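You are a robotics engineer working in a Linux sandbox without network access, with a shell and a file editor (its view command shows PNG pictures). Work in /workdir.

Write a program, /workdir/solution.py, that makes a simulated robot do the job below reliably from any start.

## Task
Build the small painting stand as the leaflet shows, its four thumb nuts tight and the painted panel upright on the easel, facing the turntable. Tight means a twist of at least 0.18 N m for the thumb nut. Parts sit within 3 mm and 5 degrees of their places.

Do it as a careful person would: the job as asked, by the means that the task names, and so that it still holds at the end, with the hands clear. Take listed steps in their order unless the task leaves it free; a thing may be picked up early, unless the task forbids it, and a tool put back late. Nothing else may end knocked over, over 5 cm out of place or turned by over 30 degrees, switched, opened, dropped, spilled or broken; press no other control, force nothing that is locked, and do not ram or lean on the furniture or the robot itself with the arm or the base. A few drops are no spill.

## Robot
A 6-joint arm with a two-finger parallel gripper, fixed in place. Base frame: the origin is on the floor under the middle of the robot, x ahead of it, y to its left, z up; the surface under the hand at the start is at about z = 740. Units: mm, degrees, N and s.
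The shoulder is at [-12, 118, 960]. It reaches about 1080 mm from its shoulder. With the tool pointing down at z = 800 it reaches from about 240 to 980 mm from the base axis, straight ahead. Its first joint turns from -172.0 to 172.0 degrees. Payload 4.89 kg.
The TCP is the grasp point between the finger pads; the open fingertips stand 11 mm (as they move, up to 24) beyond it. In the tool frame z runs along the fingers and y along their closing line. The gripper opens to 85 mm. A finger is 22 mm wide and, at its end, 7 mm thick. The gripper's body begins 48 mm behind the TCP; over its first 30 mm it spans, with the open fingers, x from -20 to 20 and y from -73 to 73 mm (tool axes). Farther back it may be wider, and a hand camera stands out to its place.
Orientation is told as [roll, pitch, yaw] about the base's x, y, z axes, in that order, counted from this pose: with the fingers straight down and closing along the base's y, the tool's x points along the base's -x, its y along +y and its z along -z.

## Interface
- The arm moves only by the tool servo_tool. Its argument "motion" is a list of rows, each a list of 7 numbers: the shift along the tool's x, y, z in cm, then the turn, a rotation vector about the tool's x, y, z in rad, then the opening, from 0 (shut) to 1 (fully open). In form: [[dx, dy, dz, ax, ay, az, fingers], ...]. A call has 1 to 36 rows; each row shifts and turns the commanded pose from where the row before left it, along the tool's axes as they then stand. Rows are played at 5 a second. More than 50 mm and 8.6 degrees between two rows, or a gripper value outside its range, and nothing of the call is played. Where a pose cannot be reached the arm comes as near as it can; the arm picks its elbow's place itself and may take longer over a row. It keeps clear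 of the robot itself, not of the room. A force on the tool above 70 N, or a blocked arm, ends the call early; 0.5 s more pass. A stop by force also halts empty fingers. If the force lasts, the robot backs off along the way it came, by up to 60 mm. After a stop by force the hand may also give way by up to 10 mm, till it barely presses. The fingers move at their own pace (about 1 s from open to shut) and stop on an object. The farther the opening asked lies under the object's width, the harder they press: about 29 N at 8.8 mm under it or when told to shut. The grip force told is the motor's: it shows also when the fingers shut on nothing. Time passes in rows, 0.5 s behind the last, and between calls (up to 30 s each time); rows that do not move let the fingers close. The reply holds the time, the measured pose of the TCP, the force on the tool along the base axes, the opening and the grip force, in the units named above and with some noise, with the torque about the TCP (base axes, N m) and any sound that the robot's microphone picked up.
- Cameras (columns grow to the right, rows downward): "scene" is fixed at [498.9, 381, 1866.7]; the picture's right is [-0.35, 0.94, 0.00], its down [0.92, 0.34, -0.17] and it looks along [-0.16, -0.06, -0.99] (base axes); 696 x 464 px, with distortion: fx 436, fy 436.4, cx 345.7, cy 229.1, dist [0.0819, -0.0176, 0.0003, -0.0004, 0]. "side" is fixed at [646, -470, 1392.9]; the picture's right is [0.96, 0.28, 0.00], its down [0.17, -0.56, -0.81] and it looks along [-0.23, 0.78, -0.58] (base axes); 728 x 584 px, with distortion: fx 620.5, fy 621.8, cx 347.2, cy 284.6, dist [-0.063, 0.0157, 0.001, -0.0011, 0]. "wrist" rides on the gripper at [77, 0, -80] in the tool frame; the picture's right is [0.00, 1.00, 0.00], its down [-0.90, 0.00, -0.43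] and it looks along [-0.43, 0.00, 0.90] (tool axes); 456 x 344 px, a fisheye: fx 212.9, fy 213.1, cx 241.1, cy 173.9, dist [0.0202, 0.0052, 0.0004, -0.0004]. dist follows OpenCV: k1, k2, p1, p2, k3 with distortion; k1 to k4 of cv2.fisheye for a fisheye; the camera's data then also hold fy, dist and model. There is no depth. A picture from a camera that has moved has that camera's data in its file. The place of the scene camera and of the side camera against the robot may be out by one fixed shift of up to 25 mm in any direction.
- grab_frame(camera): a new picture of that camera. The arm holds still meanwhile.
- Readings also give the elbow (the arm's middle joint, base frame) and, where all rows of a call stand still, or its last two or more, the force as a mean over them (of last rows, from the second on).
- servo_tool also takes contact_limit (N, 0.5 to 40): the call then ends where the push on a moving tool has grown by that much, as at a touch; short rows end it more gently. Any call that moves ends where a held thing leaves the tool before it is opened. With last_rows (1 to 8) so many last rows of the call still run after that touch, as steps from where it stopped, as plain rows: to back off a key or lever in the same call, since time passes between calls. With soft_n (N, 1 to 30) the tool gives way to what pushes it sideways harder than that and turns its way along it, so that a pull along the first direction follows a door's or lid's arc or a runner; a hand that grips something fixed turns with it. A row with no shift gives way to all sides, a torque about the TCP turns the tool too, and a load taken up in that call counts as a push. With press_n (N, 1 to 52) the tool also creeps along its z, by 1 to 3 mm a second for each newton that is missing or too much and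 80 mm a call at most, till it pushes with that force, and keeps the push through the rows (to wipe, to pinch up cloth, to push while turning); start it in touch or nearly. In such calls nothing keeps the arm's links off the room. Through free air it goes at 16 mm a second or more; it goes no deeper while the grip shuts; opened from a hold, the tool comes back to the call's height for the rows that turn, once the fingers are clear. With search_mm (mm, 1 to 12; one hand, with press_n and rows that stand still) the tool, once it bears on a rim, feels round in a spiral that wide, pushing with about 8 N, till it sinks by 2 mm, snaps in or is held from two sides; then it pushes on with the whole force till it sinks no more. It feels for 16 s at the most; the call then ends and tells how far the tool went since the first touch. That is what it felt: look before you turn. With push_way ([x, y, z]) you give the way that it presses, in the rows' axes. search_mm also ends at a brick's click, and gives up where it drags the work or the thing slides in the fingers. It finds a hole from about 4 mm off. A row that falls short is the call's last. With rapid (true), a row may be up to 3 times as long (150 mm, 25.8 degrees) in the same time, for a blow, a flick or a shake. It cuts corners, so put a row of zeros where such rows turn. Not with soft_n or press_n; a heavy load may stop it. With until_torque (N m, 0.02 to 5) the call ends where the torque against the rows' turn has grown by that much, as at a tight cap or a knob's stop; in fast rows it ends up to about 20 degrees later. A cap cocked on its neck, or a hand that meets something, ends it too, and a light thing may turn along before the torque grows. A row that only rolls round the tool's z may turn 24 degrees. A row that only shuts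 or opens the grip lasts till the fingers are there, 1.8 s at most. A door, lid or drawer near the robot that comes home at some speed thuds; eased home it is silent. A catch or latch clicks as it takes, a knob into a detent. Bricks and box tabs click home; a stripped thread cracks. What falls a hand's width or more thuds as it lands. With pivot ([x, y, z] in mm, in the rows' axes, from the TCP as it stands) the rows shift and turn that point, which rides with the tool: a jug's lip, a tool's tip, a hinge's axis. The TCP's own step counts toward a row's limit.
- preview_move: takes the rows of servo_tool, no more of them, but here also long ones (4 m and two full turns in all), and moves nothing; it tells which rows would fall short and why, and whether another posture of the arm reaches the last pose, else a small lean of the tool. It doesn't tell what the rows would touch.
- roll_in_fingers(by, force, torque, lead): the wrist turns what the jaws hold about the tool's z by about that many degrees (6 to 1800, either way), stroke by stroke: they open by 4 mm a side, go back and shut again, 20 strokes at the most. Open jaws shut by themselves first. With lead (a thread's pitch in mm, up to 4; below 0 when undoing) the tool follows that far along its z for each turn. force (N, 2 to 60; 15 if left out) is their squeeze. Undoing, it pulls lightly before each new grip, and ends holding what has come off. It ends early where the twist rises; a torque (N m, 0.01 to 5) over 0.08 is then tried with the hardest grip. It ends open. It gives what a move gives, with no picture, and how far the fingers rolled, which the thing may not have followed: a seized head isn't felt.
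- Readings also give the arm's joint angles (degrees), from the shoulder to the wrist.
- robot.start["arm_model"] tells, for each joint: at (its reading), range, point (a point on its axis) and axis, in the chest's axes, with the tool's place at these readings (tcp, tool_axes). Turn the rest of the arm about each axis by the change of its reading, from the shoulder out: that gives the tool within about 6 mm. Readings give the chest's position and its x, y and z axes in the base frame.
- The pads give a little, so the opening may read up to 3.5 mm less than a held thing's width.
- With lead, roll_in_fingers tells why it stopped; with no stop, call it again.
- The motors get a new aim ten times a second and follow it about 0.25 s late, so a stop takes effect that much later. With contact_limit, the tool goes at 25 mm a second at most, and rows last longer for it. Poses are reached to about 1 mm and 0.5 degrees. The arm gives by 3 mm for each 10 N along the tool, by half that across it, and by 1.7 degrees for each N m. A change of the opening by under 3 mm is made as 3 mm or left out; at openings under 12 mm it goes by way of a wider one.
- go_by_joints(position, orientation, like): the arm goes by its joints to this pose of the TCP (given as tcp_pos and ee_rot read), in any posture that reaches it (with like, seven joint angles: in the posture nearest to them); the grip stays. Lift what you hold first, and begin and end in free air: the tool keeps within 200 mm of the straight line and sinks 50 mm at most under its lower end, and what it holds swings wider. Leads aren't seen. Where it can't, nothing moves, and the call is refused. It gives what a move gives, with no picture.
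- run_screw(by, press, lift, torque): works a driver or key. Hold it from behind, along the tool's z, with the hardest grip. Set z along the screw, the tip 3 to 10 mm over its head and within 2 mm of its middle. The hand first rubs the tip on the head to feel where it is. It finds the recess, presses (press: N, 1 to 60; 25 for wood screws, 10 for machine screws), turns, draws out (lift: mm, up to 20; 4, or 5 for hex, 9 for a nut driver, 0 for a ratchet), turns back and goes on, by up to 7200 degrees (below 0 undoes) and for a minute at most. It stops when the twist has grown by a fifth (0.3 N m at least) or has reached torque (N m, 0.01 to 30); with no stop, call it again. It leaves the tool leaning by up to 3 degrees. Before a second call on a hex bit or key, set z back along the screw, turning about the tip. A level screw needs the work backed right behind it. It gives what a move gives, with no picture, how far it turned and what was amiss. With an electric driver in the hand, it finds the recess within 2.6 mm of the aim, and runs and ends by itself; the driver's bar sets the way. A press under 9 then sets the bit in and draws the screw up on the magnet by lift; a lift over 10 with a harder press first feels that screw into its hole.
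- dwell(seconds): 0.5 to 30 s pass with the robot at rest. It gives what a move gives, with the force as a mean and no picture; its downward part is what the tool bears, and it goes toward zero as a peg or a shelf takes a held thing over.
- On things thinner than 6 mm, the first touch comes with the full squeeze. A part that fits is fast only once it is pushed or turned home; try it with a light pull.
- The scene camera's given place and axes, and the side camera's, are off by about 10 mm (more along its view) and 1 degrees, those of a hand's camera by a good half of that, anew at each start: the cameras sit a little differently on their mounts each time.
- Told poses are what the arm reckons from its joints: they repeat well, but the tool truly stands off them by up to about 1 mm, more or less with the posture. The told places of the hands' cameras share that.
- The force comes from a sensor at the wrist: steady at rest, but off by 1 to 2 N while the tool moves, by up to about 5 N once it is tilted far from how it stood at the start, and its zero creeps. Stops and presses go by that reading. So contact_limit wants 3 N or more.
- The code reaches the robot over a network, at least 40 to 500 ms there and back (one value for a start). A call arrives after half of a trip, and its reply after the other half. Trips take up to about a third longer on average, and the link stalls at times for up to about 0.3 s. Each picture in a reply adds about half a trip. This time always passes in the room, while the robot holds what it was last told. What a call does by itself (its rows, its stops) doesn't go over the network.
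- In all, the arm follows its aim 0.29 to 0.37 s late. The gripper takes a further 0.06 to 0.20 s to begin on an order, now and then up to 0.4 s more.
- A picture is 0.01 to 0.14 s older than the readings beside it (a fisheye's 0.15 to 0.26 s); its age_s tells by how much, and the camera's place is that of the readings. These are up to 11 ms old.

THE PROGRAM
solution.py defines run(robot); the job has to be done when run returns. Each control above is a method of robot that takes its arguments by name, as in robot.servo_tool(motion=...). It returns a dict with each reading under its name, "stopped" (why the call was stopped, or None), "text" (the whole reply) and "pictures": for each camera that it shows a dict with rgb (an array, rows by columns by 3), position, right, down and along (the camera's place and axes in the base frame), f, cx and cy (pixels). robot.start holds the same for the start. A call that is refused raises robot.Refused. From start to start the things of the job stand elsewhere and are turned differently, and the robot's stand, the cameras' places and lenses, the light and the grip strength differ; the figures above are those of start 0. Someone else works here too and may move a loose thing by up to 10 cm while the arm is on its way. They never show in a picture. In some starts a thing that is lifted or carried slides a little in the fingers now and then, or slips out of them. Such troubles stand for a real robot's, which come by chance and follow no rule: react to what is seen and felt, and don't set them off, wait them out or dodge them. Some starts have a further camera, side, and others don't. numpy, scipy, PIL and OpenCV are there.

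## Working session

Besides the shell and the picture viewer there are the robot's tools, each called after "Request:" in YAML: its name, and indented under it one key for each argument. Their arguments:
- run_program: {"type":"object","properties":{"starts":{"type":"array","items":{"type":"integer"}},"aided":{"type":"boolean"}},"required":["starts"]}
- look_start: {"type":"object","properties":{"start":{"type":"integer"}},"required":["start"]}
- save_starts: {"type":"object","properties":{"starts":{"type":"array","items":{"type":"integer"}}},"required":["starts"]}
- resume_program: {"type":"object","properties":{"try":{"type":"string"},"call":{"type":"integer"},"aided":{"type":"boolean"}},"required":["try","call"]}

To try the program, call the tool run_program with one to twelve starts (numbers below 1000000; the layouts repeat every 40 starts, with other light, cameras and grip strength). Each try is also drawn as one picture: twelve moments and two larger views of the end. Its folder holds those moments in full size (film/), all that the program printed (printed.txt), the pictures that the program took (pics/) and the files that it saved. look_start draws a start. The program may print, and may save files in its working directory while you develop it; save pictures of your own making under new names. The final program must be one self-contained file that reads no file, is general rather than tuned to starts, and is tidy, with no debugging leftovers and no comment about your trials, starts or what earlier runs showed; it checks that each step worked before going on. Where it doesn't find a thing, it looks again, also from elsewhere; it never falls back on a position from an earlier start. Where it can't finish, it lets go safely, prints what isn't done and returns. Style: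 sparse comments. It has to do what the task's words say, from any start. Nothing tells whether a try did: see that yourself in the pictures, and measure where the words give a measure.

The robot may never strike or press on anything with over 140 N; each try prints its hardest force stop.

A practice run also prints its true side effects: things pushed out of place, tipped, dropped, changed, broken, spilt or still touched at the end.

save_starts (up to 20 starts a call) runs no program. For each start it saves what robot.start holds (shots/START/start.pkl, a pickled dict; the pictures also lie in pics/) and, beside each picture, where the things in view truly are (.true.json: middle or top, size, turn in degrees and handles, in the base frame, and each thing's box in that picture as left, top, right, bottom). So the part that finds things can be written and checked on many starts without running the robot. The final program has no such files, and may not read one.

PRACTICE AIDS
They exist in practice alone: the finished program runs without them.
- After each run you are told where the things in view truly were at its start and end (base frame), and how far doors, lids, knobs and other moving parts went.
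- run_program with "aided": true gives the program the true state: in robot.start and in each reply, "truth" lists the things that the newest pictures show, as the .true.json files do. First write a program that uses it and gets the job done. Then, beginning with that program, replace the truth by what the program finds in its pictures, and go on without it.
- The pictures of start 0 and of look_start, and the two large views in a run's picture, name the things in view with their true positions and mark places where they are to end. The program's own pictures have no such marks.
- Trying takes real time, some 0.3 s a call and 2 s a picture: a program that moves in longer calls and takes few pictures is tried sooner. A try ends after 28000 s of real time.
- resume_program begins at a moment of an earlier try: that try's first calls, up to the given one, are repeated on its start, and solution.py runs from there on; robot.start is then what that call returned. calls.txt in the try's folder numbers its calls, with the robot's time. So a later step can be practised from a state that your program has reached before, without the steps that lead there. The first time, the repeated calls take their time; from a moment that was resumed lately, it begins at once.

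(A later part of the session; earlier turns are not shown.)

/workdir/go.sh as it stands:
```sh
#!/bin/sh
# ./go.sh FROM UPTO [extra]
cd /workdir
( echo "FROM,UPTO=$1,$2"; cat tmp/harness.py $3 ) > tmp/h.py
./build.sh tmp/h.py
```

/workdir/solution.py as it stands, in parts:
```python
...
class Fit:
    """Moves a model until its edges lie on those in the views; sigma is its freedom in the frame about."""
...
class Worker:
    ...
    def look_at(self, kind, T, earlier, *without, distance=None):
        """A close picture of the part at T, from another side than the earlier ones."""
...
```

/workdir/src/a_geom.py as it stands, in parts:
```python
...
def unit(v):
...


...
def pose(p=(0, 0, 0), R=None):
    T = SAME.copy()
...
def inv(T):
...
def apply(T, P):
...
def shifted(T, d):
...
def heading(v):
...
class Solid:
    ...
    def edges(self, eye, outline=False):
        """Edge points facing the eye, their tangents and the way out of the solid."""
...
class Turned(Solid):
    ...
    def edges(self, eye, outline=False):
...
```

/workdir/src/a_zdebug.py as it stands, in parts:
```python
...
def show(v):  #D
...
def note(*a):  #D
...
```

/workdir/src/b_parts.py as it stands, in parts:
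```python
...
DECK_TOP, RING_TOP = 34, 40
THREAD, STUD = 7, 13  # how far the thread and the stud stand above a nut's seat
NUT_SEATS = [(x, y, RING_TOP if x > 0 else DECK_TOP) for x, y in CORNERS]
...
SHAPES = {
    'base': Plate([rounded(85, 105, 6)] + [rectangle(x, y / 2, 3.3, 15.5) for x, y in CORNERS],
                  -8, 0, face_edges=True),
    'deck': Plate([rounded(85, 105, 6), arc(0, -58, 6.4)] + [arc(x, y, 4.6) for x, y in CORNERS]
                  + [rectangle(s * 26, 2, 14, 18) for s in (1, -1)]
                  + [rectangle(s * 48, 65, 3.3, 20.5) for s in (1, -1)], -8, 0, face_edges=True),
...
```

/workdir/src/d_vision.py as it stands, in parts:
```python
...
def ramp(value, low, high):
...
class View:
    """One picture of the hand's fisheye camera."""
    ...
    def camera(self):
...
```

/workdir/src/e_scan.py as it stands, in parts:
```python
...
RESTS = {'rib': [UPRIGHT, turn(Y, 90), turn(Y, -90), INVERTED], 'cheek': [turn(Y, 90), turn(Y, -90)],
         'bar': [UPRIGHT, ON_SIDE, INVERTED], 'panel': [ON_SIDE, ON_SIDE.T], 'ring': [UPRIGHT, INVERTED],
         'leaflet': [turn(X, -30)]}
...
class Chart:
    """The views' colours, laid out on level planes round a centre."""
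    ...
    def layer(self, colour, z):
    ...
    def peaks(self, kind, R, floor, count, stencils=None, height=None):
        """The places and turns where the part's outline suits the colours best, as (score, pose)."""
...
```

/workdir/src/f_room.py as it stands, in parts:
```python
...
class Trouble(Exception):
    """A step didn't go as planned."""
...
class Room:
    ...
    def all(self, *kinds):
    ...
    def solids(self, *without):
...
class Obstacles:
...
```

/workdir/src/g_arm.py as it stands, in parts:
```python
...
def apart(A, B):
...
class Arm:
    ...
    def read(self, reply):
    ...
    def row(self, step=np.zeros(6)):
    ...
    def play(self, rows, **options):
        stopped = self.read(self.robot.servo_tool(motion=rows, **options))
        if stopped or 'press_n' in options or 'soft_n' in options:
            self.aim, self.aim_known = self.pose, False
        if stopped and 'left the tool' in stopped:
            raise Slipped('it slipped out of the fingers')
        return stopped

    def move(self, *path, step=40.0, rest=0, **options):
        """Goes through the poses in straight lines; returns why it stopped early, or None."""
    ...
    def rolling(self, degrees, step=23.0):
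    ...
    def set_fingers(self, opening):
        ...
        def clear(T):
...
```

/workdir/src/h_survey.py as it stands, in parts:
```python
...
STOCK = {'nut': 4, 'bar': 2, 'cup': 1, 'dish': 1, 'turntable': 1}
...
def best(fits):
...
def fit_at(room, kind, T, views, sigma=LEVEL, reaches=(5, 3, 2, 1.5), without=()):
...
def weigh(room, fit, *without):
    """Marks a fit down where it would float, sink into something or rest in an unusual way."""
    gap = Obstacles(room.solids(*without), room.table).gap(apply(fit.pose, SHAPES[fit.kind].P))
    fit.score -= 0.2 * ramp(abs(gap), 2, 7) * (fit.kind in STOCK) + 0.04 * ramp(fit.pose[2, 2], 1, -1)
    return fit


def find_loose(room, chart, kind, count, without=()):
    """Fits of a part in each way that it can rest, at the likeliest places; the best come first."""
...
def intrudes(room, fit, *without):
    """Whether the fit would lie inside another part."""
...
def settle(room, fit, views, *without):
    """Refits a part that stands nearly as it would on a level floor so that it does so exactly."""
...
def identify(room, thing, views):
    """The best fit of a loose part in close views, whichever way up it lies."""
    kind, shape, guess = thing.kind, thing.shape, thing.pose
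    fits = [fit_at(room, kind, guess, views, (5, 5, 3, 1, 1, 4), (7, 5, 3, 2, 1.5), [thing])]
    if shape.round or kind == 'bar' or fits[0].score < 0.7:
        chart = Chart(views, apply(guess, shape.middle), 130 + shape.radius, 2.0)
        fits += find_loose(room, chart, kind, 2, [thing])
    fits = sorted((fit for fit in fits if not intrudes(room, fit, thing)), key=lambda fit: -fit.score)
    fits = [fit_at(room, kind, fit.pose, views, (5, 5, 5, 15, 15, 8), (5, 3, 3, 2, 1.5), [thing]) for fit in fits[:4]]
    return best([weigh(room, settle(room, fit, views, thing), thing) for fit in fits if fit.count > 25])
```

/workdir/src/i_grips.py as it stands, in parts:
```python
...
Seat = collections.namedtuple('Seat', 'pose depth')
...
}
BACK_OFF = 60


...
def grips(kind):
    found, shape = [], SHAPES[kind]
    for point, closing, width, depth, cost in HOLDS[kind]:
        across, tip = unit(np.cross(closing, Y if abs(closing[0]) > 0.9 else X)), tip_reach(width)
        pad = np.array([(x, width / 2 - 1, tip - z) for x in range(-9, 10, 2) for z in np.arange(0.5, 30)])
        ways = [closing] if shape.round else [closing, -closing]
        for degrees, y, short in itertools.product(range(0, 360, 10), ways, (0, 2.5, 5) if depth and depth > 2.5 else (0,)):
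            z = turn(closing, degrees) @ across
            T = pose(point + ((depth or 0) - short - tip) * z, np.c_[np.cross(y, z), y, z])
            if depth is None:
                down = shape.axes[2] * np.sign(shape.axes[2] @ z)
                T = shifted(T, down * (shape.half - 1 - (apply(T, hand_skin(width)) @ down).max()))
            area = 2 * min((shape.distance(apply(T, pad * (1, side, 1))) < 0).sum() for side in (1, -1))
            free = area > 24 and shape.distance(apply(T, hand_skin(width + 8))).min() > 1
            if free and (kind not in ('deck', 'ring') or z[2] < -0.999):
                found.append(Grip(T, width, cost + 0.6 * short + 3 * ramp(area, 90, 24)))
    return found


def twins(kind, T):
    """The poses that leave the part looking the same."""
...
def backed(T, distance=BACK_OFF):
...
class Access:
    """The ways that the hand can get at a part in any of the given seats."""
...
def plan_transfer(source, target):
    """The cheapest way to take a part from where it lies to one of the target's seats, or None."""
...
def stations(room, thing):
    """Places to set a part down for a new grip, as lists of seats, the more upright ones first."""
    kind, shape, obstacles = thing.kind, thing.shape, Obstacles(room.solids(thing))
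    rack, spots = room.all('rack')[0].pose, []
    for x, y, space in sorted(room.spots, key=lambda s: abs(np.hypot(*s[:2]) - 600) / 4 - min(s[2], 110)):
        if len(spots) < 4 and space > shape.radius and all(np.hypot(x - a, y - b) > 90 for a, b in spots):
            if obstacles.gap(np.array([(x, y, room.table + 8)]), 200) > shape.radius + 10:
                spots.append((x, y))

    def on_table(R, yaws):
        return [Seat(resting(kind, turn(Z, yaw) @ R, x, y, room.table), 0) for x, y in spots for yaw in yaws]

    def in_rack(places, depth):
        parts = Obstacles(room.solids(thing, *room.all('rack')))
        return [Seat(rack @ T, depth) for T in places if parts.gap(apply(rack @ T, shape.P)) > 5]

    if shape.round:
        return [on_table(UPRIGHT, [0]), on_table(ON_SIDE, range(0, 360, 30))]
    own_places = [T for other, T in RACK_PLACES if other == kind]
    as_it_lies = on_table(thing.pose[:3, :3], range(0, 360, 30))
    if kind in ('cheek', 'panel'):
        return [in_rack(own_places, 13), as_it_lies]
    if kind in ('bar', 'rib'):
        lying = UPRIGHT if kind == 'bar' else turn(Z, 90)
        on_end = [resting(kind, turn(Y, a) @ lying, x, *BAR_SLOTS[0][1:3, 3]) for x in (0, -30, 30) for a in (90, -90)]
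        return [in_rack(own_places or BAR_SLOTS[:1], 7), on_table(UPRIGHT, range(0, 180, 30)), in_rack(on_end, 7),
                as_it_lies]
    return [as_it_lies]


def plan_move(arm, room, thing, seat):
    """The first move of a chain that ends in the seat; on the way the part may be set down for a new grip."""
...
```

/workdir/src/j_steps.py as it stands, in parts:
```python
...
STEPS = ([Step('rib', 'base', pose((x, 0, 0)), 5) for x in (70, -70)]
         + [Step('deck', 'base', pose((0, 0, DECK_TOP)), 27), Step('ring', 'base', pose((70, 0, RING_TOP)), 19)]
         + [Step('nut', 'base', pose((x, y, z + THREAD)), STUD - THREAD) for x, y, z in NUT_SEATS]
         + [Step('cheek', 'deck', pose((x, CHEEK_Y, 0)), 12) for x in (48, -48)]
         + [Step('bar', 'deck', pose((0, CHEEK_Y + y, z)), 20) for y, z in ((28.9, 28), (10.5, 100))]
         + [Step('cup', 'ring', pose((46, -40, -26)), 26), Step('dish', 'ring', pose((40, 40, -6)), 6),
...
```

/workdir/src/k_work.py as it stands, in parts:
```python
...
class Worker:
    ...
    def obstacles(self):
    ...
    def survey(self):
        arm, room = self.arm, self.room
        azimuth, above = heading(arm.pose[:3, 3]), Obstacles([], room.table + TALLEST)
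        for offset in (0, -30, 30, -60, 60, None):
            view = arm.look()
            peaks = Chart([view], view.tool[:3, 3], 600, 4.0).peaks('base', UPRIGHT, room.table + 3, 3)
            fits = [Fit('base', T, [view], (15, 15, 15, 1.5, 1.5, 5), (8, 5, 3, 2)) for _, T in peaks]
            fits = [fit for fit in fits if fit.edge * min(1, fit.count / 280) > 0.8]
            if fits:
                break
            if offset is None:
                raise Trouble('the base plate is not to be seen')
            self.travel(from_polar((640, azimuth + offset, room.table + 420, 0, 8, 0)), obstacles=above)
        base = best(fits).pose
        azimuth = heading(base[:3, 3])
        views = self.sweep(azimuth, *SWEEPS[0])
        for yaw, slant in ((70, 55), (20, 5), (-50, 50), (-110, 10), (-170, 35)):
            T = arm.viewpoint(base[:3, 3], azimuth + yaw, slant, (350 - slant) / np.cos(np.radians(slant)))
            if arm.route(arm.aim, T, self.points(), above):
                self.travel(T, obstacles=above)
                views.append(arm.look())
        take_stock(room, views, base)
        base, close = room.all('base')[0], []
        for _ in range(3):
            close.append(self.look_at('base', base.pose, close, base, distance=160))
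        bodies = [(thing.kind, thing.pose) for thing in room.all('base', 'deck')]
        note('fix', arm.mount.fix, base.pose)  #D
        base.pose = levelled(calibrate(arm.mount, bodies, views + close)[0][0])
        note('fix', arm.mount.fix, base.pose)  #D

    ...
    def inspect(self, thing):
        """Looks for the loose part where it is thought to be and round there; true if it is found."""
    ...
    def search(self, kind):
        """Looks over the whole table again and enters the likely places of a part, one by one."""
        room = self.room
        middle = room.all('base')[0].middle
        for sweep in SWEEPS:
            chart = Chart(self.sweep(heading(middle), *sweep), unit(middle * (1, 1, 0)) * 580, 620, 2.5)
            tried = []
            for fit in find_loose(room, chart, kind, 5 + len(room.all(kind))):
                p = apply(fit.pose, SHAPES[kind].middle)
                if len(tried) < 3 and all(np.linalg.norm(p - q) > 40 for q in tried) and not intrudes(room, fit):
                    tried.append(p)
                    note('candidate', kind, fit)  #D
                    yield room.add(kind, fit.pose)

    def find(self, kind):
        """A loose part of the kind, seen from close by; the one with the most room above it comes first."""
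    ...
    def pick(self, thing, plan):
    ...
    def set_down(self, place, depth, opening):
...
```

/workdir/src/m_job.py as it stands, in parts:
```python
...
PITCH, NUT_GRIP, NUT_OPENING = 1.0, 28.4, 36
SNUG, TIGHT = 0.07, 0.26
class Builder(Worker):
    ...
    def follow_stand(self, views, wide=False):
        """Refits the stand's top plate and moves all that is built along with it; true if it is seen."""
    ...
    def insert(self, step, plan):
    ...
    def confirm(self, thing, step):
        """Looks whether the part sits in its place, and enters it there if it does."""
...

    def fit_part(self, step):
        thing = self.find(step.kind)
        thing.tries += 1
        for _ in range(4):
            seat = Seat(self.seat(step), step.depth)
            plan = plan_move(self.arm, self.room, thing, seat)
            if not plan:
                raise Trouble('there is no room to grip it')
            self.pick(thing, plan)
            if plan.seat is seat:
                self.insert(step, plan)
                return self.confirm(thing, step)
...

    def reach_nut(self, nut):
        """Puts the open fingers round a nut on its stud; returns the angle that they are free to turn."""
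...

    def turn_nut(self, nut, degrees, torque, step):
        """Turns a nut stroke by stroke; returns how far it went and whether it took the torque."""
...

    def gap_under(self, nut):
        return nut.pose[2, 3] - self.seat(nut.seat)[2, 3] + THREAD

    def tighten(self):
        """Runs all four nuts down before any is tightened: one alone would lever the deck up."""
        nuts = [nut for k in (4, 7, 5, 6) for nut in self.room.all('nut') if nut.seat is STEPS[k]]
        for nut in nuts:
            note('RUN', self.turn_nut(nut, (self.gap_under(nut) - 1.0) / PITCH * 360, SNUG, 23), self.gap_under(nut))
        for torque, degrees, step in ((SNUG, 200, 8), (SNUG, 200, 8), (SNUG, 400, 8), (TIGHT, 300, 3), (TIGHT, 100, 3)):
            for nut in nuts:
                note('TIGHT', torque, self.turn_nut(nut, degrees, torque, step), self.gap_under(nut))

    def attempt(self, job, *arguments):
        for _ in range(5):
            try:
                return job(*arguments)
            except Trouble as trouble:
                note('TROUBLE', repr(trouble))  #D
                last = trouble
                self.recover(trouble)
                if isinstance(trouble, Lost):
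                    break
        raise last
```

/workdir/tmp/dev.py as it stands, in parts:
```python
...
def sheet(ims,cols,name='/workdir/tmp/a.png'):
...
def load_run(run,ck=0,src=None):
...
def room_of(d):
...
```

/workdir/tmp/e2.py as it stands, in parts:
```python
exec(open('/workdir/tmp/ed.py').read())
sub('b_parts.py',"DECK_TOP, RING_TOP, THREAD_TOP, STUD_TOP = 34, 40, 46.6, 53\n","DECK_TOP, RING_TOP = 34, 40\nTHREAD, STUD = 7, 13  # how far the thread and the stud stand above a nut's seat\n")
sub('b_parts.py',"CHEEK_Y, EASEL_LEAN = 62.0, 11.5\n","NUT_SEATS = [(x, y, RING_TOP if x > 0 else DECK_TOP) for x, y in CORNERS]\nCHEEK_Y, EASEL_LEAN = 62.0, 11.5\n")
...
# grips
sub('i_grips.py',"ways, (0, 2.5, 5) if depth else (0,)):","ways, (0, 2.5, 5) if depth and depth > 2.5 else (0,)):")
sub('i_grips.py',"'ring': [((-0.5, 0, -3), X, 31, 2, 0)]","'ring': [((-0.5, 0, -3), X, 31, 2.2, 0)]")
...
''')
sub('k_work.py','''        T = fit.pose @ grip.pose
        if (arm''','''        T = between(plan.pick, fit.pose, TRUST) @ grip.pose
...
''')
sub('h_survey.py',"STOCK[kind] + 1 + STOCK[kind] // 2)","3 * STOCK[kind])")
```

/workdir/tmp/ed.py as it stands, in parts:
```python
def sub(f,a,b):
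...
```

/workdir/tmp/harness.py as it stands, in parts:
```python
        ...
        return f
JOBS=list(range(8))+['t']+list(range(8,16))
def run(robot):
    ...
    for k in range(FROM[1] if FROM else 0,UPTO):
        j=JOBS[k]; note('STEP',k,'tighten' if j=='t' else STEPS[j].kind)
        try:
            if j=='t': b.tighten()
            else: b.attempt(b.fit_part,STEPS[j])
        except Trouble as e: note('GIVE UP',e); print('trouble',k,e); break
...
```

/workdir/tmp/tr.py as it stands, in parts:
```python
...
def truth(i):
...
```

```bash
cd /workdir && cat > tmp/t21.py <<'E'
exec(open('/workdir/tmp/dev.py').read())
sys.path.insert(0,'/workdir/tmp')
from tr import truth
ims=[]
for run,i in (('022_start15',15),('021_start1',1)):
    d,m,pics=load_run(run,0)
    r=room_of(d); nuts=r.all('nut'); r.things=[t for t in r.things if t.kind!='nut']
    cs=[c for c in sorted(pics) if c<=d['call']][:-3]
    views=[View(pics[c],m,85) for c in cs]
    print(i,[t['centre'] for t in truth(i) if 'nut' in t['name']])
    base=r.all('base')[0].pose; centre = unit(base[:3, 3] * (1, 1, 0)) * 580
    fine=Chart(views,centre,600,2.5)
    for R in RESTS['nut']:
        print([(round(float(s),2),apply(T,SHAPES['nut'].middle)[:2].round().tolist()) for s,T in fine.peaks('nut',R,r.table+5,16)])
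    for f in find_loose(r,fine,'nut',12)[:12]: print(show(f))
    v,s=fine.layer('dark',round(r.table+13)); ims.append(np.dstack([v*255]*3).astype(np.uint8))
    w,s=fine.layer('wood',round(r.table)); ims[-1][...,2]=np.maximum(ims[-1][...,2],w*90)
sheet(ims,2)
E
python3 tmp/t21.py
```

```text
15 [[356.0, 171.0, 748.0], [644.0, 359.0, 748.0], [286.0, 479.0, 753.0]]
[(0.86, [354.0, 170.0]), (0.81, [641.0, 358.0]), (0.63, [334.0, 413.0]), (0.54, [281.0, 478.0]), (0.53, [491.0, 333.0]), (0.52, [491.0, 280.0]), (0.46, [499.0, 108.0]), (0.46, [634.0, 150.0]), (0.44, [716.0, -537.0]), (0.42, [551.0, -70.0]), (0.4, [686.0, -27.0]), (0.39, [784.0, 120.0]), (0.38, [466.0, 470.0]), (0.37, [451.0, 453.0]), (0.37, [584.0, 138.0]), (0.37, [371.0, -505.0])]
[(0.82, [356.0, 170.0]), (0.79, [641.0, 355.0]), (0.74, [336.0, 410.0]), (0.65, [494.0, 330.0]), (0.62, [496.0, 278.0]), (0.57, [716.0, -530.0]), (0.56, [284.0, 478.0]), (0.53, [779.0, 120.0]), (0.48, [456.0, 445.0]), (0.45, [469.0, 455.0]), (0.45, [439.0, 465.0]), (0.44, [714.0, -545.0]), (0.44, [636.0, 145.0]), (0.43, [499.0, 105.0]), (0.43, [466.0, 473.0]), (0.42, [376.0, -487.0])]
[(0.86, [354.0, 170.0]), (0.81, [641.0, 358.0]), (0.63, [334.0, 413.0]), (0.54, [281.0, 478.0]), (0.53, [491.0, 333.0]), (0.52, [491.0, 280.0]), (0.46, [499.0, 108.0]), (0.46, [634.0, 150.0]), (0.44, [716.0, -537.0]), (0.42, [551.0, -70.0]), (0.4, [686.0, -27.0]), (0.39, [784.0, 120.0]), (0.38, [466.0, 470.0]), (0.37, [451.0, 453.0]), (0.37, [584.0, 138.0]), (0.37, [371.0, -505.0])]
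<[786.2 121.2 753.6  89.    0.  -98.8] d[-0.3  2.3  1.   0.3  0.9 13.7] e0.89 c0.84 s0.84 n84>
<[354.3 170.8 741.5  -0.8   0.1   0. ] d[ 0.7  0.8  1.6 -0.8  0.1  0. ] e0.99 c0.69 s0.84 n416>
<[641.9 358.7 739.5  -1.1  -0.8   0.1] d[ 0.7  1.2 -0.3 -1.1 -0.8  0.1] e0.97 c0.70 s0.83 n449>
<[332.6 417.  754.2  90.3   0.   26.1] d[ 0.  -0.3  1.4  0.3  0.1 26.1] e0.84 c0.69 s0.74 n445>
<[345.9 165.4 749.9  79.2  -0.3 123.2] d[ -3.6  -0.4  -1.3   7.   -8.2 -11.8] e0.79 c0.73 s0.74 n501>
<[363.  176.7 752.9  97.2   0.2 -56.7] d[  0.2   2.2  -0.8   4.7  -5.5 -11.6] e0.79 c0.70 s0.73 n474>
<[292.5 479.3 753.8  90.5   0.  -83.4] d[  0.9   0.7   1.    0.1  -0.5 -15.9] e0.91 c0.57 s0.72 n322>
<[ 446.9  462.7  754.8   91.3    0.  -108.7] d[  0.7   0.1  -9.9  -0.2  -1.3 -18.7] e0.93 c0.85 s0.71 n140>
<[274.1 476.8 754.   87.9  -0.   96.4] d[ -1.5   0.1   1.6   0.5  -2.  -16.1] e0.96 c0.49 s0.71 n329>
<[630.9 359.4 749.8  90.4   0.   87.7] d[-2.2  4.  -2.9  0.   0.4 -2.3] e0.77 c0.69 s0.67 n494>
<[641.6 358.9 759.5 180.   -1.1   0.1] d[ 0.6  1.3  3.7 -0.  -1.1  0.1] e0.81 c0.72 s0.67 n554>
<[281.4 478.2 742.8   0.3  -1.1   0.1] d[ 0.2  0.6  2.9  0.3 -1.1  0.1] e0.79 c0.48 s0.61 n286>
1 [[78.0, 817.0, 753.0], [149.0, 776.0, 760.0], [75.0, 498.0, 748.0]]
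[(0.73, [74.0, 498.0]), (0.64, [147.0, 783.0]), (0.62, [957.0, 203.0]), (0.54, [74.0, 818.0]), (0.53, [734.0, -69.0]), (0.52, [212.0, 633.0]), (0.51, [242.0, 591.0]), (0.49, [464.0, 413.0]), (0.48, [369.0, 521.0]), (0.47, [327.0, 293.0]), (0.45, [679.0, -14.0]), (0.45, [132.0, 846.0]), (0.44, [529.0, 716.0]), (0.43, [849.0, 818.0]), (0.43, [232.0, 398.0]), (0.41, [147.0, 463.0])]
[(0.79, [147.0, 778.0]), (0.7, [952.0, 201.0]), (0.68, [77.0, 498.0]), (0.65, [217.0, 633.0]), (0.63, [247.0, 591.0]), (0.56, [679.0, -2.0]), (0.56, [737.0, -57.0]), (0.56, [134.0, 841.0]), (0.56, [527.0, 711.0]), (0.56, [964.0, 191.0]), (0.54, [719.0, -67.0]), (0.53, [77.0, 816.0]), (0.49, [667.0, -14.0]), (0.47, [689.0, -14.0]), (0.45, [372.0, 518.0]), (0.45, [327.0, 293.0])]
[(0.73, [74.0, 498.0]), (0.64, [147.0, 783.0]), (0.62, [957.0, 203.0]), (0.54, [74.0, 818.0]), (0.53, [734.0, -69.0]), (0.52, [212.0, 633.0]), (0.51, [242.0, 591.0]), (0.49, [464.0, 413.0]), (0.48, [369.0, 521.0]), (0.47, [327.0, 293.0]), (0.45, [679.0, -14.0]), (0.45, [132.0, 846.0]), (0.44, [529.0, 716.0]), (0.43, [849.0, 818.0]), (0.43, [232.0, 398.0]), (0.41, [147.0, 463.0])]
<[149.2 776.3 750.6  -0.5  -0.6   0. ] d[ 2.4 -7.  -1.5 -0.5 -0.6  0. ] e0.98 c0.62 s0.80 n409>
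<[ 75.  497.8 740.4  -0.7  -0.9  -0. ] d[ 0.6 -0.5  0.4 -0.7 -0.9 -0. ] e0.99 c0.61 s0.80 n433>
<[149.1 776.5 770.7 179.5  -0.4   0. ] d[ 2.3 -7.   2.5 -0.5 -0.4  0. ] e0.84 c0.68 s0.70 n543>
<[ 83.4 504.6 751.3  94.5   0.1 -50.7] d[ 0.4  1.1 -2.1  3.1 -3.3 -5.7] e0.75 c0.64 s0.64 n468>
<[160.1 776.2 763.5  94.5   0.2 -84.8] d[  5.4  -2.9  -2.2   1.3  -4.3 -17.3] e0.73 c0.64 s0.63 n451>
<[ 67.5 490.8 748.1  79.    0.  134.2] d[-3.7 -2.2 -3.2  7.7 -7.9 -0.8] e0.74 c0.66 s0.62 n504>
<[ 74.8 498.2 760.4 178.5  -0.8  -0.2] d[ 0.6 -0.5  4.4 -1.5 -0.8 -0.2] e0.80 c0.66 s0.61 n550>
<[327.  291.7 737.   -0.3  -0.4  -0. ] d[  0.1  -1.7 -13.9  -0.3  -0.4  -0. ] e0.64 c0.62 s0.59 n172>
<[135.  838.1 769.9 179.1   0.1  -0.1] d[ 3.1 -8.   1.8 -0.9  0.1 -0.1] e0.82 c0.42 s0.58 n488>
<[ 75.5 819.4 740.9   0.7  -0.1   0. ] d[ 1.2  0.8  1.   0.7 -0.1  0. ] e0.70 c0.38 s0.54 n398>
<[ 68.4 821.2 754.2  88.6  -0.   61.8] d[ -1.4   1.5   1.6  -0.3  -1.4 -28.2] e0.72 c0.40 s0.54 n452>
<[146.6 835.5 763.1  92.2   0.  -90.6] d[ 4.3 -5.4 -2.2  0.  -2.2 -0.6] e0.71 c0.43 s0.53 n438>
```

View /workdir/tmp/a.png

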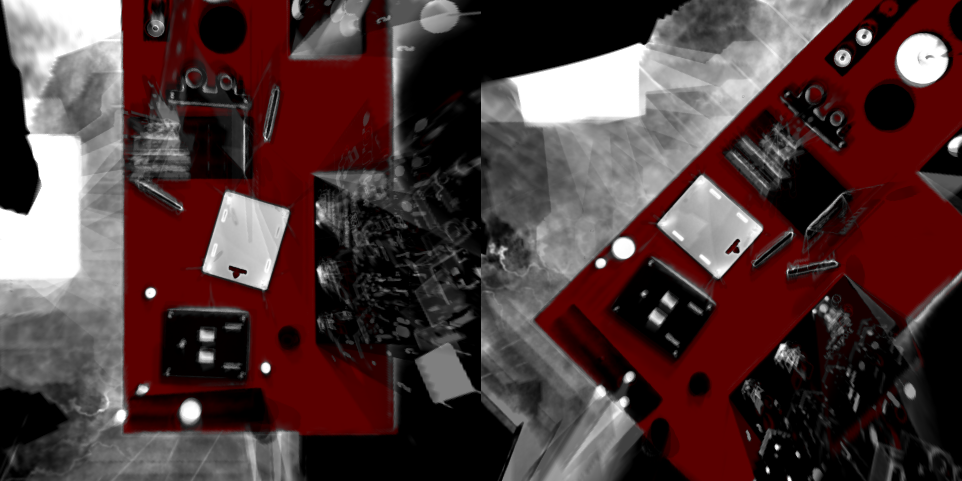

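```bash
cd /workdir && cp -r src tmp/src_bak2 && cat > tmp/e1.py <<'E'
import sys; sys.path.insert(0,'/workdir/tmp')
from ed import sub
sub('h_survey.py','''    """Marks a fit down where it would float, sink into something or rest in an unusual way."""
    gap = Obstacles(room.solids(*without), room.table).gap(apply(fit.pose, SHAPES[fit.kind].P))
    fit.score -= 0.2 * ramp(abs(gap), 2, 7) * (fit.kind in STOCK) + 0.04 * ramp(fit.pose[2, 2], 1, -1)
    return fit''','''    """Marks a fit down where it would be hidden, float, sink into something or rest in an unusual way."""
    shape = SHAPES[fit.kind]
    gap = Obstacles(room.solids(*without), room.table).gap(apply(fit.pose, shape.P))
    facing = sum(len(shape.edges(apply(inv(fit.pose), m.view.camera[:3, 3]))[0]) for m in fit.matches)
    note('share', fit.kind, round(fit.count / facing, 2)) if False else None  #D
    fit.score -= (0.04 * ramp(fit.pose[2, 2], 1, -1)
                  + (fit.kind in STOCK) * (0.2 * ramp(abs(gap), 2, 7) + 0.35 * ramp(fit.count / facing, 0.4, 0.15)))
    return fit''')
sub('h_survey.py','''    fits = sorted((fit for fit in fits if not intrudes(room, fit, thing)), key=lambda fit: -fit.score)
    fits = [fit_at(room, kind, fit.pose, views, (5, 5, 5, 15, 15, 8), (5, 3, 3, 2, 1.5), [thing]) for fit in fits[:4]]
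    return best([weigh(room, settle(room, fit, views, thing), thing) for fit in fits if fit.count > 25])''',
'''
    def merit(fit):
        return fit.score - 0.15 * ramp(np.linalg.norm(apply(fit.pose, shape.middle) - thing.middle), 20, 40)

    fits = sorted((fit for fit in fits if not intrudes(room, fit, thing)), key=merit, reverse=True)
    fits = [fit_at(room, kind, fit.pose, views, (5, 5, 5, 15, 15, 8), (5, 3, 3, 2, 1.5), [thing]) for fit in fits[:4]]
    return max((weigh(room, settle(room, fit, views, thing), thing) for fit in fits if fit.count > 25), key=merit,
               default=None)''')
sub('i_grips.py','''        for degrees, y, short in itertools.product(range(0, 360, 10), ways, (0, 2.5, 5) if depth and depth > 2.5 else (0,)):''',
'''        shorts = (0,) if depth is None else (0, 2.5, 5) if depth > 2.5 else (0, 1.5)
        for degrees, y, short in itertools.product(range(0, 360, 10), ways, shorts):''')
sub('i_grips.py','''    rack, spots = room.all('rack')[0].pose, []
    for x, y, space in sorted(room.spots, key=lambda s: abs(np.hypot(*s[:2]) - 600) / 4 - min(s[2], 110)):
        if len(spots) < 4 and space > shape.radius and all(np.hypot(x - a, y - b) > 90 for a, b in spots):
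            if obstacles.gap(np.array([(x, y, room.table + 8)]), 200) > shape.radius + 10:
                spots.append((x, y))''','''    rack, stand, spots = room.all('rack')[0].pose, room.all('base')[0].middle, []
    for x, y, space in sorted(room.spots, key=lambda s: abs(np.hypot(*s[:2]) - 600) / 4 - min(s[2], 110)):
        if len(spots) < 4 and all(np.hypot(x - a, y - b) > 90 for a, b in spots):
            gap = obstacles.gap(np.array([(x, y, room.table + 8)]), 200)
            if min(space, gap - 10, np.hypot(x - stand[0], y - stand[1]) - STAND_RADIUS) > shape.radius:
                spots.append((x, y))''')
sub('i_grips.py','''BACK_OFF = 60
''','''BACK_OFF, STAND_RADIUS = 60, 175
''')
open('/workdir/src/i_grips.py','a').write('''

def plan_aside(arm, room, thing):
    source = Access(arm, room, thing, [Seat(thing.pose, 0)])
    plans = (plan_transfer(source, Access(arm, room, thing, seats)) for seats in stations(room, thing) if seats)
    return next(filter(None, plans), None)
''')
sub('g_arm.py','''        stopped = self.read(self.robot.servo_tool(motion=rows, **options))
''','''        try:
            stopped = self.read(self.robot.servo_tool(motion=rows, **options))
        except self.robot.Refused as refusal:
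            raise Trouble(f'a move was refused: {refusal}') from None
''')
sub('k_work.py','''        arm, room = self.arm, self.room
        azimuth, above = heading(arm.pose[:3, 3])''','''        arm, room = self.arm, self.room
        room.things.clear()
        azimuth, above = heading(arm.pose[:3, 3])''')
sub('k_work.py','''if len(tried) < 3 and all''','''if len(tried) < 4 and fit.score > 0.35 and all''')
sub('b_parts.py','THREAD, STUD = 7, 13','THREAD, STUD = 6, 13')
E
python3 tmp/e1.py; sed -i "/note('share'/d" src/h_survey.py
python3 - <<'E'
s=open('/workdir/src/m_job.py').read()
i=s.index("    def fit_part(self, step):"); j=s.index("    def reach_nut(self, nut):"); k=s.index("    def turn_nut(")
new1='''    def set_aside(self, thing, plan):
        if not plan:
            raise Trouble(f'there is no room to grip the {thing.kind}')
        self.pick(thing, plan)
        self.set_down(plan.place, plan.seat.depth, plan.place_opening)
        if not self.inspect(thing):
            raise Trouble(f'the {thing.kind} is not where it was set down')

    def clear_way(self, step):
        """Sets aside the loose parts that would be hit or covered in this step."""
        place = Obstacles([(SHAPES[step.kind], self.seat(step))])

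        def in_the_way(thing):
            P = apply(thing.pose, thing.shape.P)
            return not thing.seat and min(place.gap(P + rise * Z, 9) for rise in range(0, 50, 8)) < 8

        for thing in self.room.all(*STOCK.keys() - {step.kind}):
            if in_the_way(thing) and self.inspect(thing) and in_the_way(thing):
                note('aside', thing.kind)  #D
                self.set_aside(thing, plan_aside(self.arm, self.room, thing))

    def fit_part(self, step):
        self.clear_way(step)
        thing = self.find(step.kind)
        thing.tries += 1
        if any(max(apart(T, self.seat(step))) < 3 + 5 * thing.shape.round for T in twins(step.kind, thing.pose)):
            try:
                return self.confirm(thing, step)
            except Trouble:
                pass
        for _ in range(4):
            seat = Seat(self.seat(step), step.depth)
            plan = plan_move(self.arm, self.room, thing, seat)
            if plan and plan.seat is seat:
                self.pick(thing, plan)
                self.insert(step, plan)
                return self.confirm(thing, step)
            self.set_aside(thing, plan)
        raise Trouble('no grip suits it')

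'''
new2='''    def gap_under(self, nut):
        return nut.pose[2, 3] - self.seat(nut.seat)[2, 3] + THREAD

    def turn_nut(self, nut, degrees, torque, step):
        """Turns a nut stroke by stroke; returns how far it went and whether it took the torque."""
        arm, stroke = self.arm, min(self.reach_nut(nut), 35 * step)
        start, top, total, firm = arm.aim, nut.pose[2, 3], 0, False
        while total < degrees - 10 and not firm:
            if total:
                arm.play(arm.rolling(-stroke))
                arm.move(shifted(start, (nut.pose[2, 3] - top) * Z), rest=1)
            arm.set_fingers(0)
            if abs(arm.width - 25) > 3:
                raise Trouble('the fingers missed a nut')
            before = arm.reply['joint angles'][6]
            rows = arm.rolling(min(stroke, degrees - total), step) + [arm.row()]
            firm = 'torque' in (arm.play(rows, until_torque=torque) or '')
            turned = arm.reply['joint angles'][6] - before
            note('turn', turned, arm.force, arm.torque * 10, arm.width) if firm or step < 20 else 0  #D
            if not firm and turned < min(stroke, degrees - total) - 10:
                raise Trouble('the hand could not turn')
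            total += turned
            nut.pose = shifted(nut.pose, -Z * min(PITCH * turned / 360, self.gap_under(nut) + 0.5))
            arm.set_fingers(NUT_OPENING)
        arm.aim, arm.aim_known = arm.pose, False
        arm.move(backed(arm.aim, 35), rest=1)
        note('turned', torque, total, firm, self.gap_under(nut))  #D
        return total, firm

    def run_down(self, nut):
        degrees = (self.gap_under(nut) - 0.2) / PITCH * 360
        if degrees > 20 and self.turn_nut(nut, degrees, SNUG, 23)[1] and self.gap_under(nut) > 1.5:
            raise Trouble('a nut jams on its thread')

    def draw_up(self, nut, torque, step):
        turned, firm = self.turn_nut(nut, 720, torque, step)
        if not firm:
            raise Trouble('a nut does not take the torque')
        return turned

    def tighten(self):
        """Runs all four nuts down and then draws them up crosswise: one alone would lever the deck up."""
        nuts = [nut for k in (4, 7, 5, 6) for nut in self.room.all('nut') if nut.seat is STEPS[k]]
        for nut in nuts:
            self.attempt(self.run_down, nut)
        for nut in nuts:
            self.attempt(self.draw_up, nut, SNUG, 8)
        for round_ in range(5):
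            turned = [self.attempt(self.draw_up, nut, TIGHT, 2) for nut in nuts]
            if round_ and max(turned) < 12:
                return
        raise Trouble('the nuts keep giving way')

'''
m=s.index("    def attempt(")
open('/workdir/src/m_job.py','w').write(s[:i]+new1+s[j:k]+new2+s[m:])
E
python3 tmp/t21.py | grep '^<' | head -30 | cut -c1-130; cat tmp/t5.py | head -40
```

```text
<[354.3 170.8 741.5  -0.8   0.1   0. ] d[ 0.7  0.8  1.6 -0.8  0.1  0. ] e0.99 c0.69 s0.84 n416>
<[641.9 358.7 739.5  -1.1  -0.8   0.1] d[ 0.7  1.2 -0.3 -1.1 -0.8  0.1] e0.97 c0.70 s0.83 n449>
<[332.6 417.  754.2  90.3   0.   26.1] d[ 0.  -0.3  1.4  0.3  0.1 26.1] e0.84 c0.69 s0.74 n445>
<[345.9 165.4 749.9  79.2  -0.3 123.2] d[ -3.6  -0.4  -1.3   7.   -8.2 -11.8] e0.79 c0.73 s0.74 n501>
<[363.  176.7 752.9  97.2   0.2 -56.7] d[  0.2   2.2  -0.8   4.7  -5.5 -11.6] e0.79 c0.70 s0.73 n474>
<[292.5 479.3 753.8  90.5   0.  -83.4] d[  0.9   0.7   1.    0.1  -0.5 -15.9] e0.91 c0.57 s0.72 n322>
<[274.1 476.8 754.   87.9  -0.   96.4] d[ -1.5   0.1   1.6   0.5  -2.  -16.1] e0.96 c0.49 s0.71 n329>
<[630.9 359.4 749.8  90.4   0.   87.7] d[-2.2  4.  -2.9  0.   0.4 -2.3] e0.77 c0.69 s0.67 n494>
<[641.6 358.9 759.5 180.   -1.1   0.1] d[ 0.6  1.3  3.7 -0.  -1.1  0.1] e0.81 c0.72 s0.67 n554>
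<[281.4 478.2 742.8   0.3  -1.1   0.1] d[ 0.2  0.6  2.9  0.3 -1.1  0.1] e0.79 c0.48 s0.61 n286>
<[652.1 358.4 748.4  85.8  -0.  -94.2] d[ 3.1  3.8 -3.7  0.1  4.2 -4.2] e0.71 c0.69 s0.60 n490>
<[ 338.   400.   752.2   90.5   -0.  -166.1] d[-0.1 -2.4 -0.6 -0.5 -0.1 13.9] e0.67 c0.58 s0.60 n465>
<[149.2 776.3 750.6  -0.5  -0.6   0. ] d[ 2.4 -7.  -1.5 -0.5 -0.6  0. ] e0.98 c0.62 s0.80 n409>
<[ 75.  497.8 740.4  -0.7  -0.9  -0. ] d[ 0.6 -0.5  0.4 -0.7 -0.9 -0. ] e0.99 c0.61 s0.80 n433>
<[149.1 776.5 770.7 179.5  -0.4   0. ] d[ 2.3 -7.   2.5 -0.5 -0.4  0. ] e0.84 c0.68 s0.70 n543>
<[ 83.4 504.6 751.3  94.5   0.1 -50.7] d[ 0.4  1.1 -2.1  3.1 -3.3 -5.7] e0.75 c0.64 s0.64 n468>
<[160.1 776.2 763.5  94.5   0.2 -84.8] d[  5.4  -2.9  -2.2   1.3  -4.3 -17.3] e0.73 c0.64 s0.63 n451>
<[ 67.5 490.8 748.1  79.    0.  134.2] d[-3.7 -2.2 -3.2  7.7 -7.9 -0.8] e0.74 c0.66 s0.62 n504>
<[ 74.8 498.2 760.4 178.5  -0.8  -0.2] d[ 0.6 -0.5  4.4 -1.5 -0.8 -0.2] e0.80 c0.66 s0.61 n550>
<[135.  838.1 769.9 179.1   0.1  -0.1] d[ 3.1 -8.   1.8 -0.9  0.1 -0.1] e0.82 c0.42 s0.58 n488>
<[ 75.5 819.4 740.9   0.7  -0.1   0. ] d[ 1.2  0.8  1.   0.7 -0.1  0. ] e0.70 c0.38 s0.54 n398>
<[ 68.4 821.2 754.2  88.6  -0.   61.8] d[ -1.4   1.5   1.6  -0.3  -1.4 -28.2] e0.72 c0.40 s0.54 n452>
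<[146.6 835.5 763.1  92.2   0.  -90.6] d[ 4.3 -5.4 -2.2  0.  -2.2 -0.6] e0.71 c0.43 s0.53 n438>
<[ 86.1 817.5 752.6  92.3  -0.  -94.4] d[ 1.3  2.2 -0.6 -0.1 -2.3 -4.4] e0.62 c0.48 s0.53 n444>
exec(open('/workdir/tmp/dev.py').read())
import time
class R: pass
for i in map(int,sys.argv[1:]):
    s=pickle.load(open(f'/workdir/shots/{i}/start.pkl','rb')); r=R(); r.start=s
    items,table,fix=pickle.load(open(f'/workdir/tmp/room{i}.pkl','rb'))
    arm=Arm(r); room=Room(table); room.spots=pickle.load(open(f'/workdir/tmp/spots{i}.pkl','rb'))
    for k,T in items: room.add(k,T)
    out=[]
    for st in STEPS:
        t=time.time()
        seat=Seat(room.all(st.support)[0].pose@st.seat,st.depth)
        ob=lambda th:-Obstacles(room.solids(th,*room.all('rack','board'))).gap(th.middle[None]+(0,0,60),90)
        th=min([th for th in room.all(st.kind) if th.seat is None],key=ob); txt=st.kind
        if th.kind=='bar' and abs(th.pose[2,3]-748)<6 and th.pose[2,2]>.9: th.pose[2,3]=table+11
        if th.kind=='bar' and abs(th.pose[2,2])<.2: th.pose=resting('bar',aligning(th.pose[:3,1]*np.sign(th.pose[2,1]),Z)@th.pose[:3,:3],*th.middle[:2],table)
        for n in range(4):
            q=plan_move(arm,room,th,seat)
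            if not q: txt+=' STUCK'; break
            direct=q.seat is seat
            txt+=f' [c{q.cost:.1f} l{angle((q.pick@q.grip.pose)[:3,2],-Z):.0f}/{angle((q.place@q.grip.pose)[:3,2],-Z):.0f} o{q.pick_opening:.0f}]'
            th.pose=q.place
            if direct: break
        th.pose=seat.pose; th.seat=st
        out.append(txt+f' {time.time()-t:.0f}s')
    print(i,'; '.join(out))
```

```bash
cd /workdir && python3 - <<'E'
s=open('/workdir/src/m_job.py').read()
m=s.index("    def attempt(")
s=s[:m]+'''    def review(self):
        """Looks at the stand from three sides; a part that has left its place counts as loose again."""
        built, views = [thing for thing in self.room.things if thing.seat], []
        for _ in range(3):
            views.append(self.look_at('deck', self.room.all('deck')[0].pose, views, *built, distance=280))
        self.follow_stand(views)
        for thing in built:
            fit = Fit(thing.kind, thing.pose, views, (3, 3, 2, 2, 2, 0.01 if thing.shape.round else 2),
                      others=self.room.solids(thing))
            note('review', thing.kind, fit)  #D

'''+s[m:]
open('/workdir/src/m_job.py','w').write(s)
s=open('/workdir/tmp/harness.py').read()
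s=s.replace("list(range(8,16))","list(range(8,16))+['r']").replace("'tighten' if j=='t' else STEPS[j].kind","j if j in ('t','r') else STEPS[j].kind").replace("            else: b.attempt(b.fit","            elif j=='r': b.attempt(b.review)\n            else: b.attempt(b.fit")
open('/workdir/tmp/harness.py','w').write(s)
E
./go.sh None 18 && python3 -m pyflakes solution.py 2>/dev/null | head
```

```text
(no output)
```

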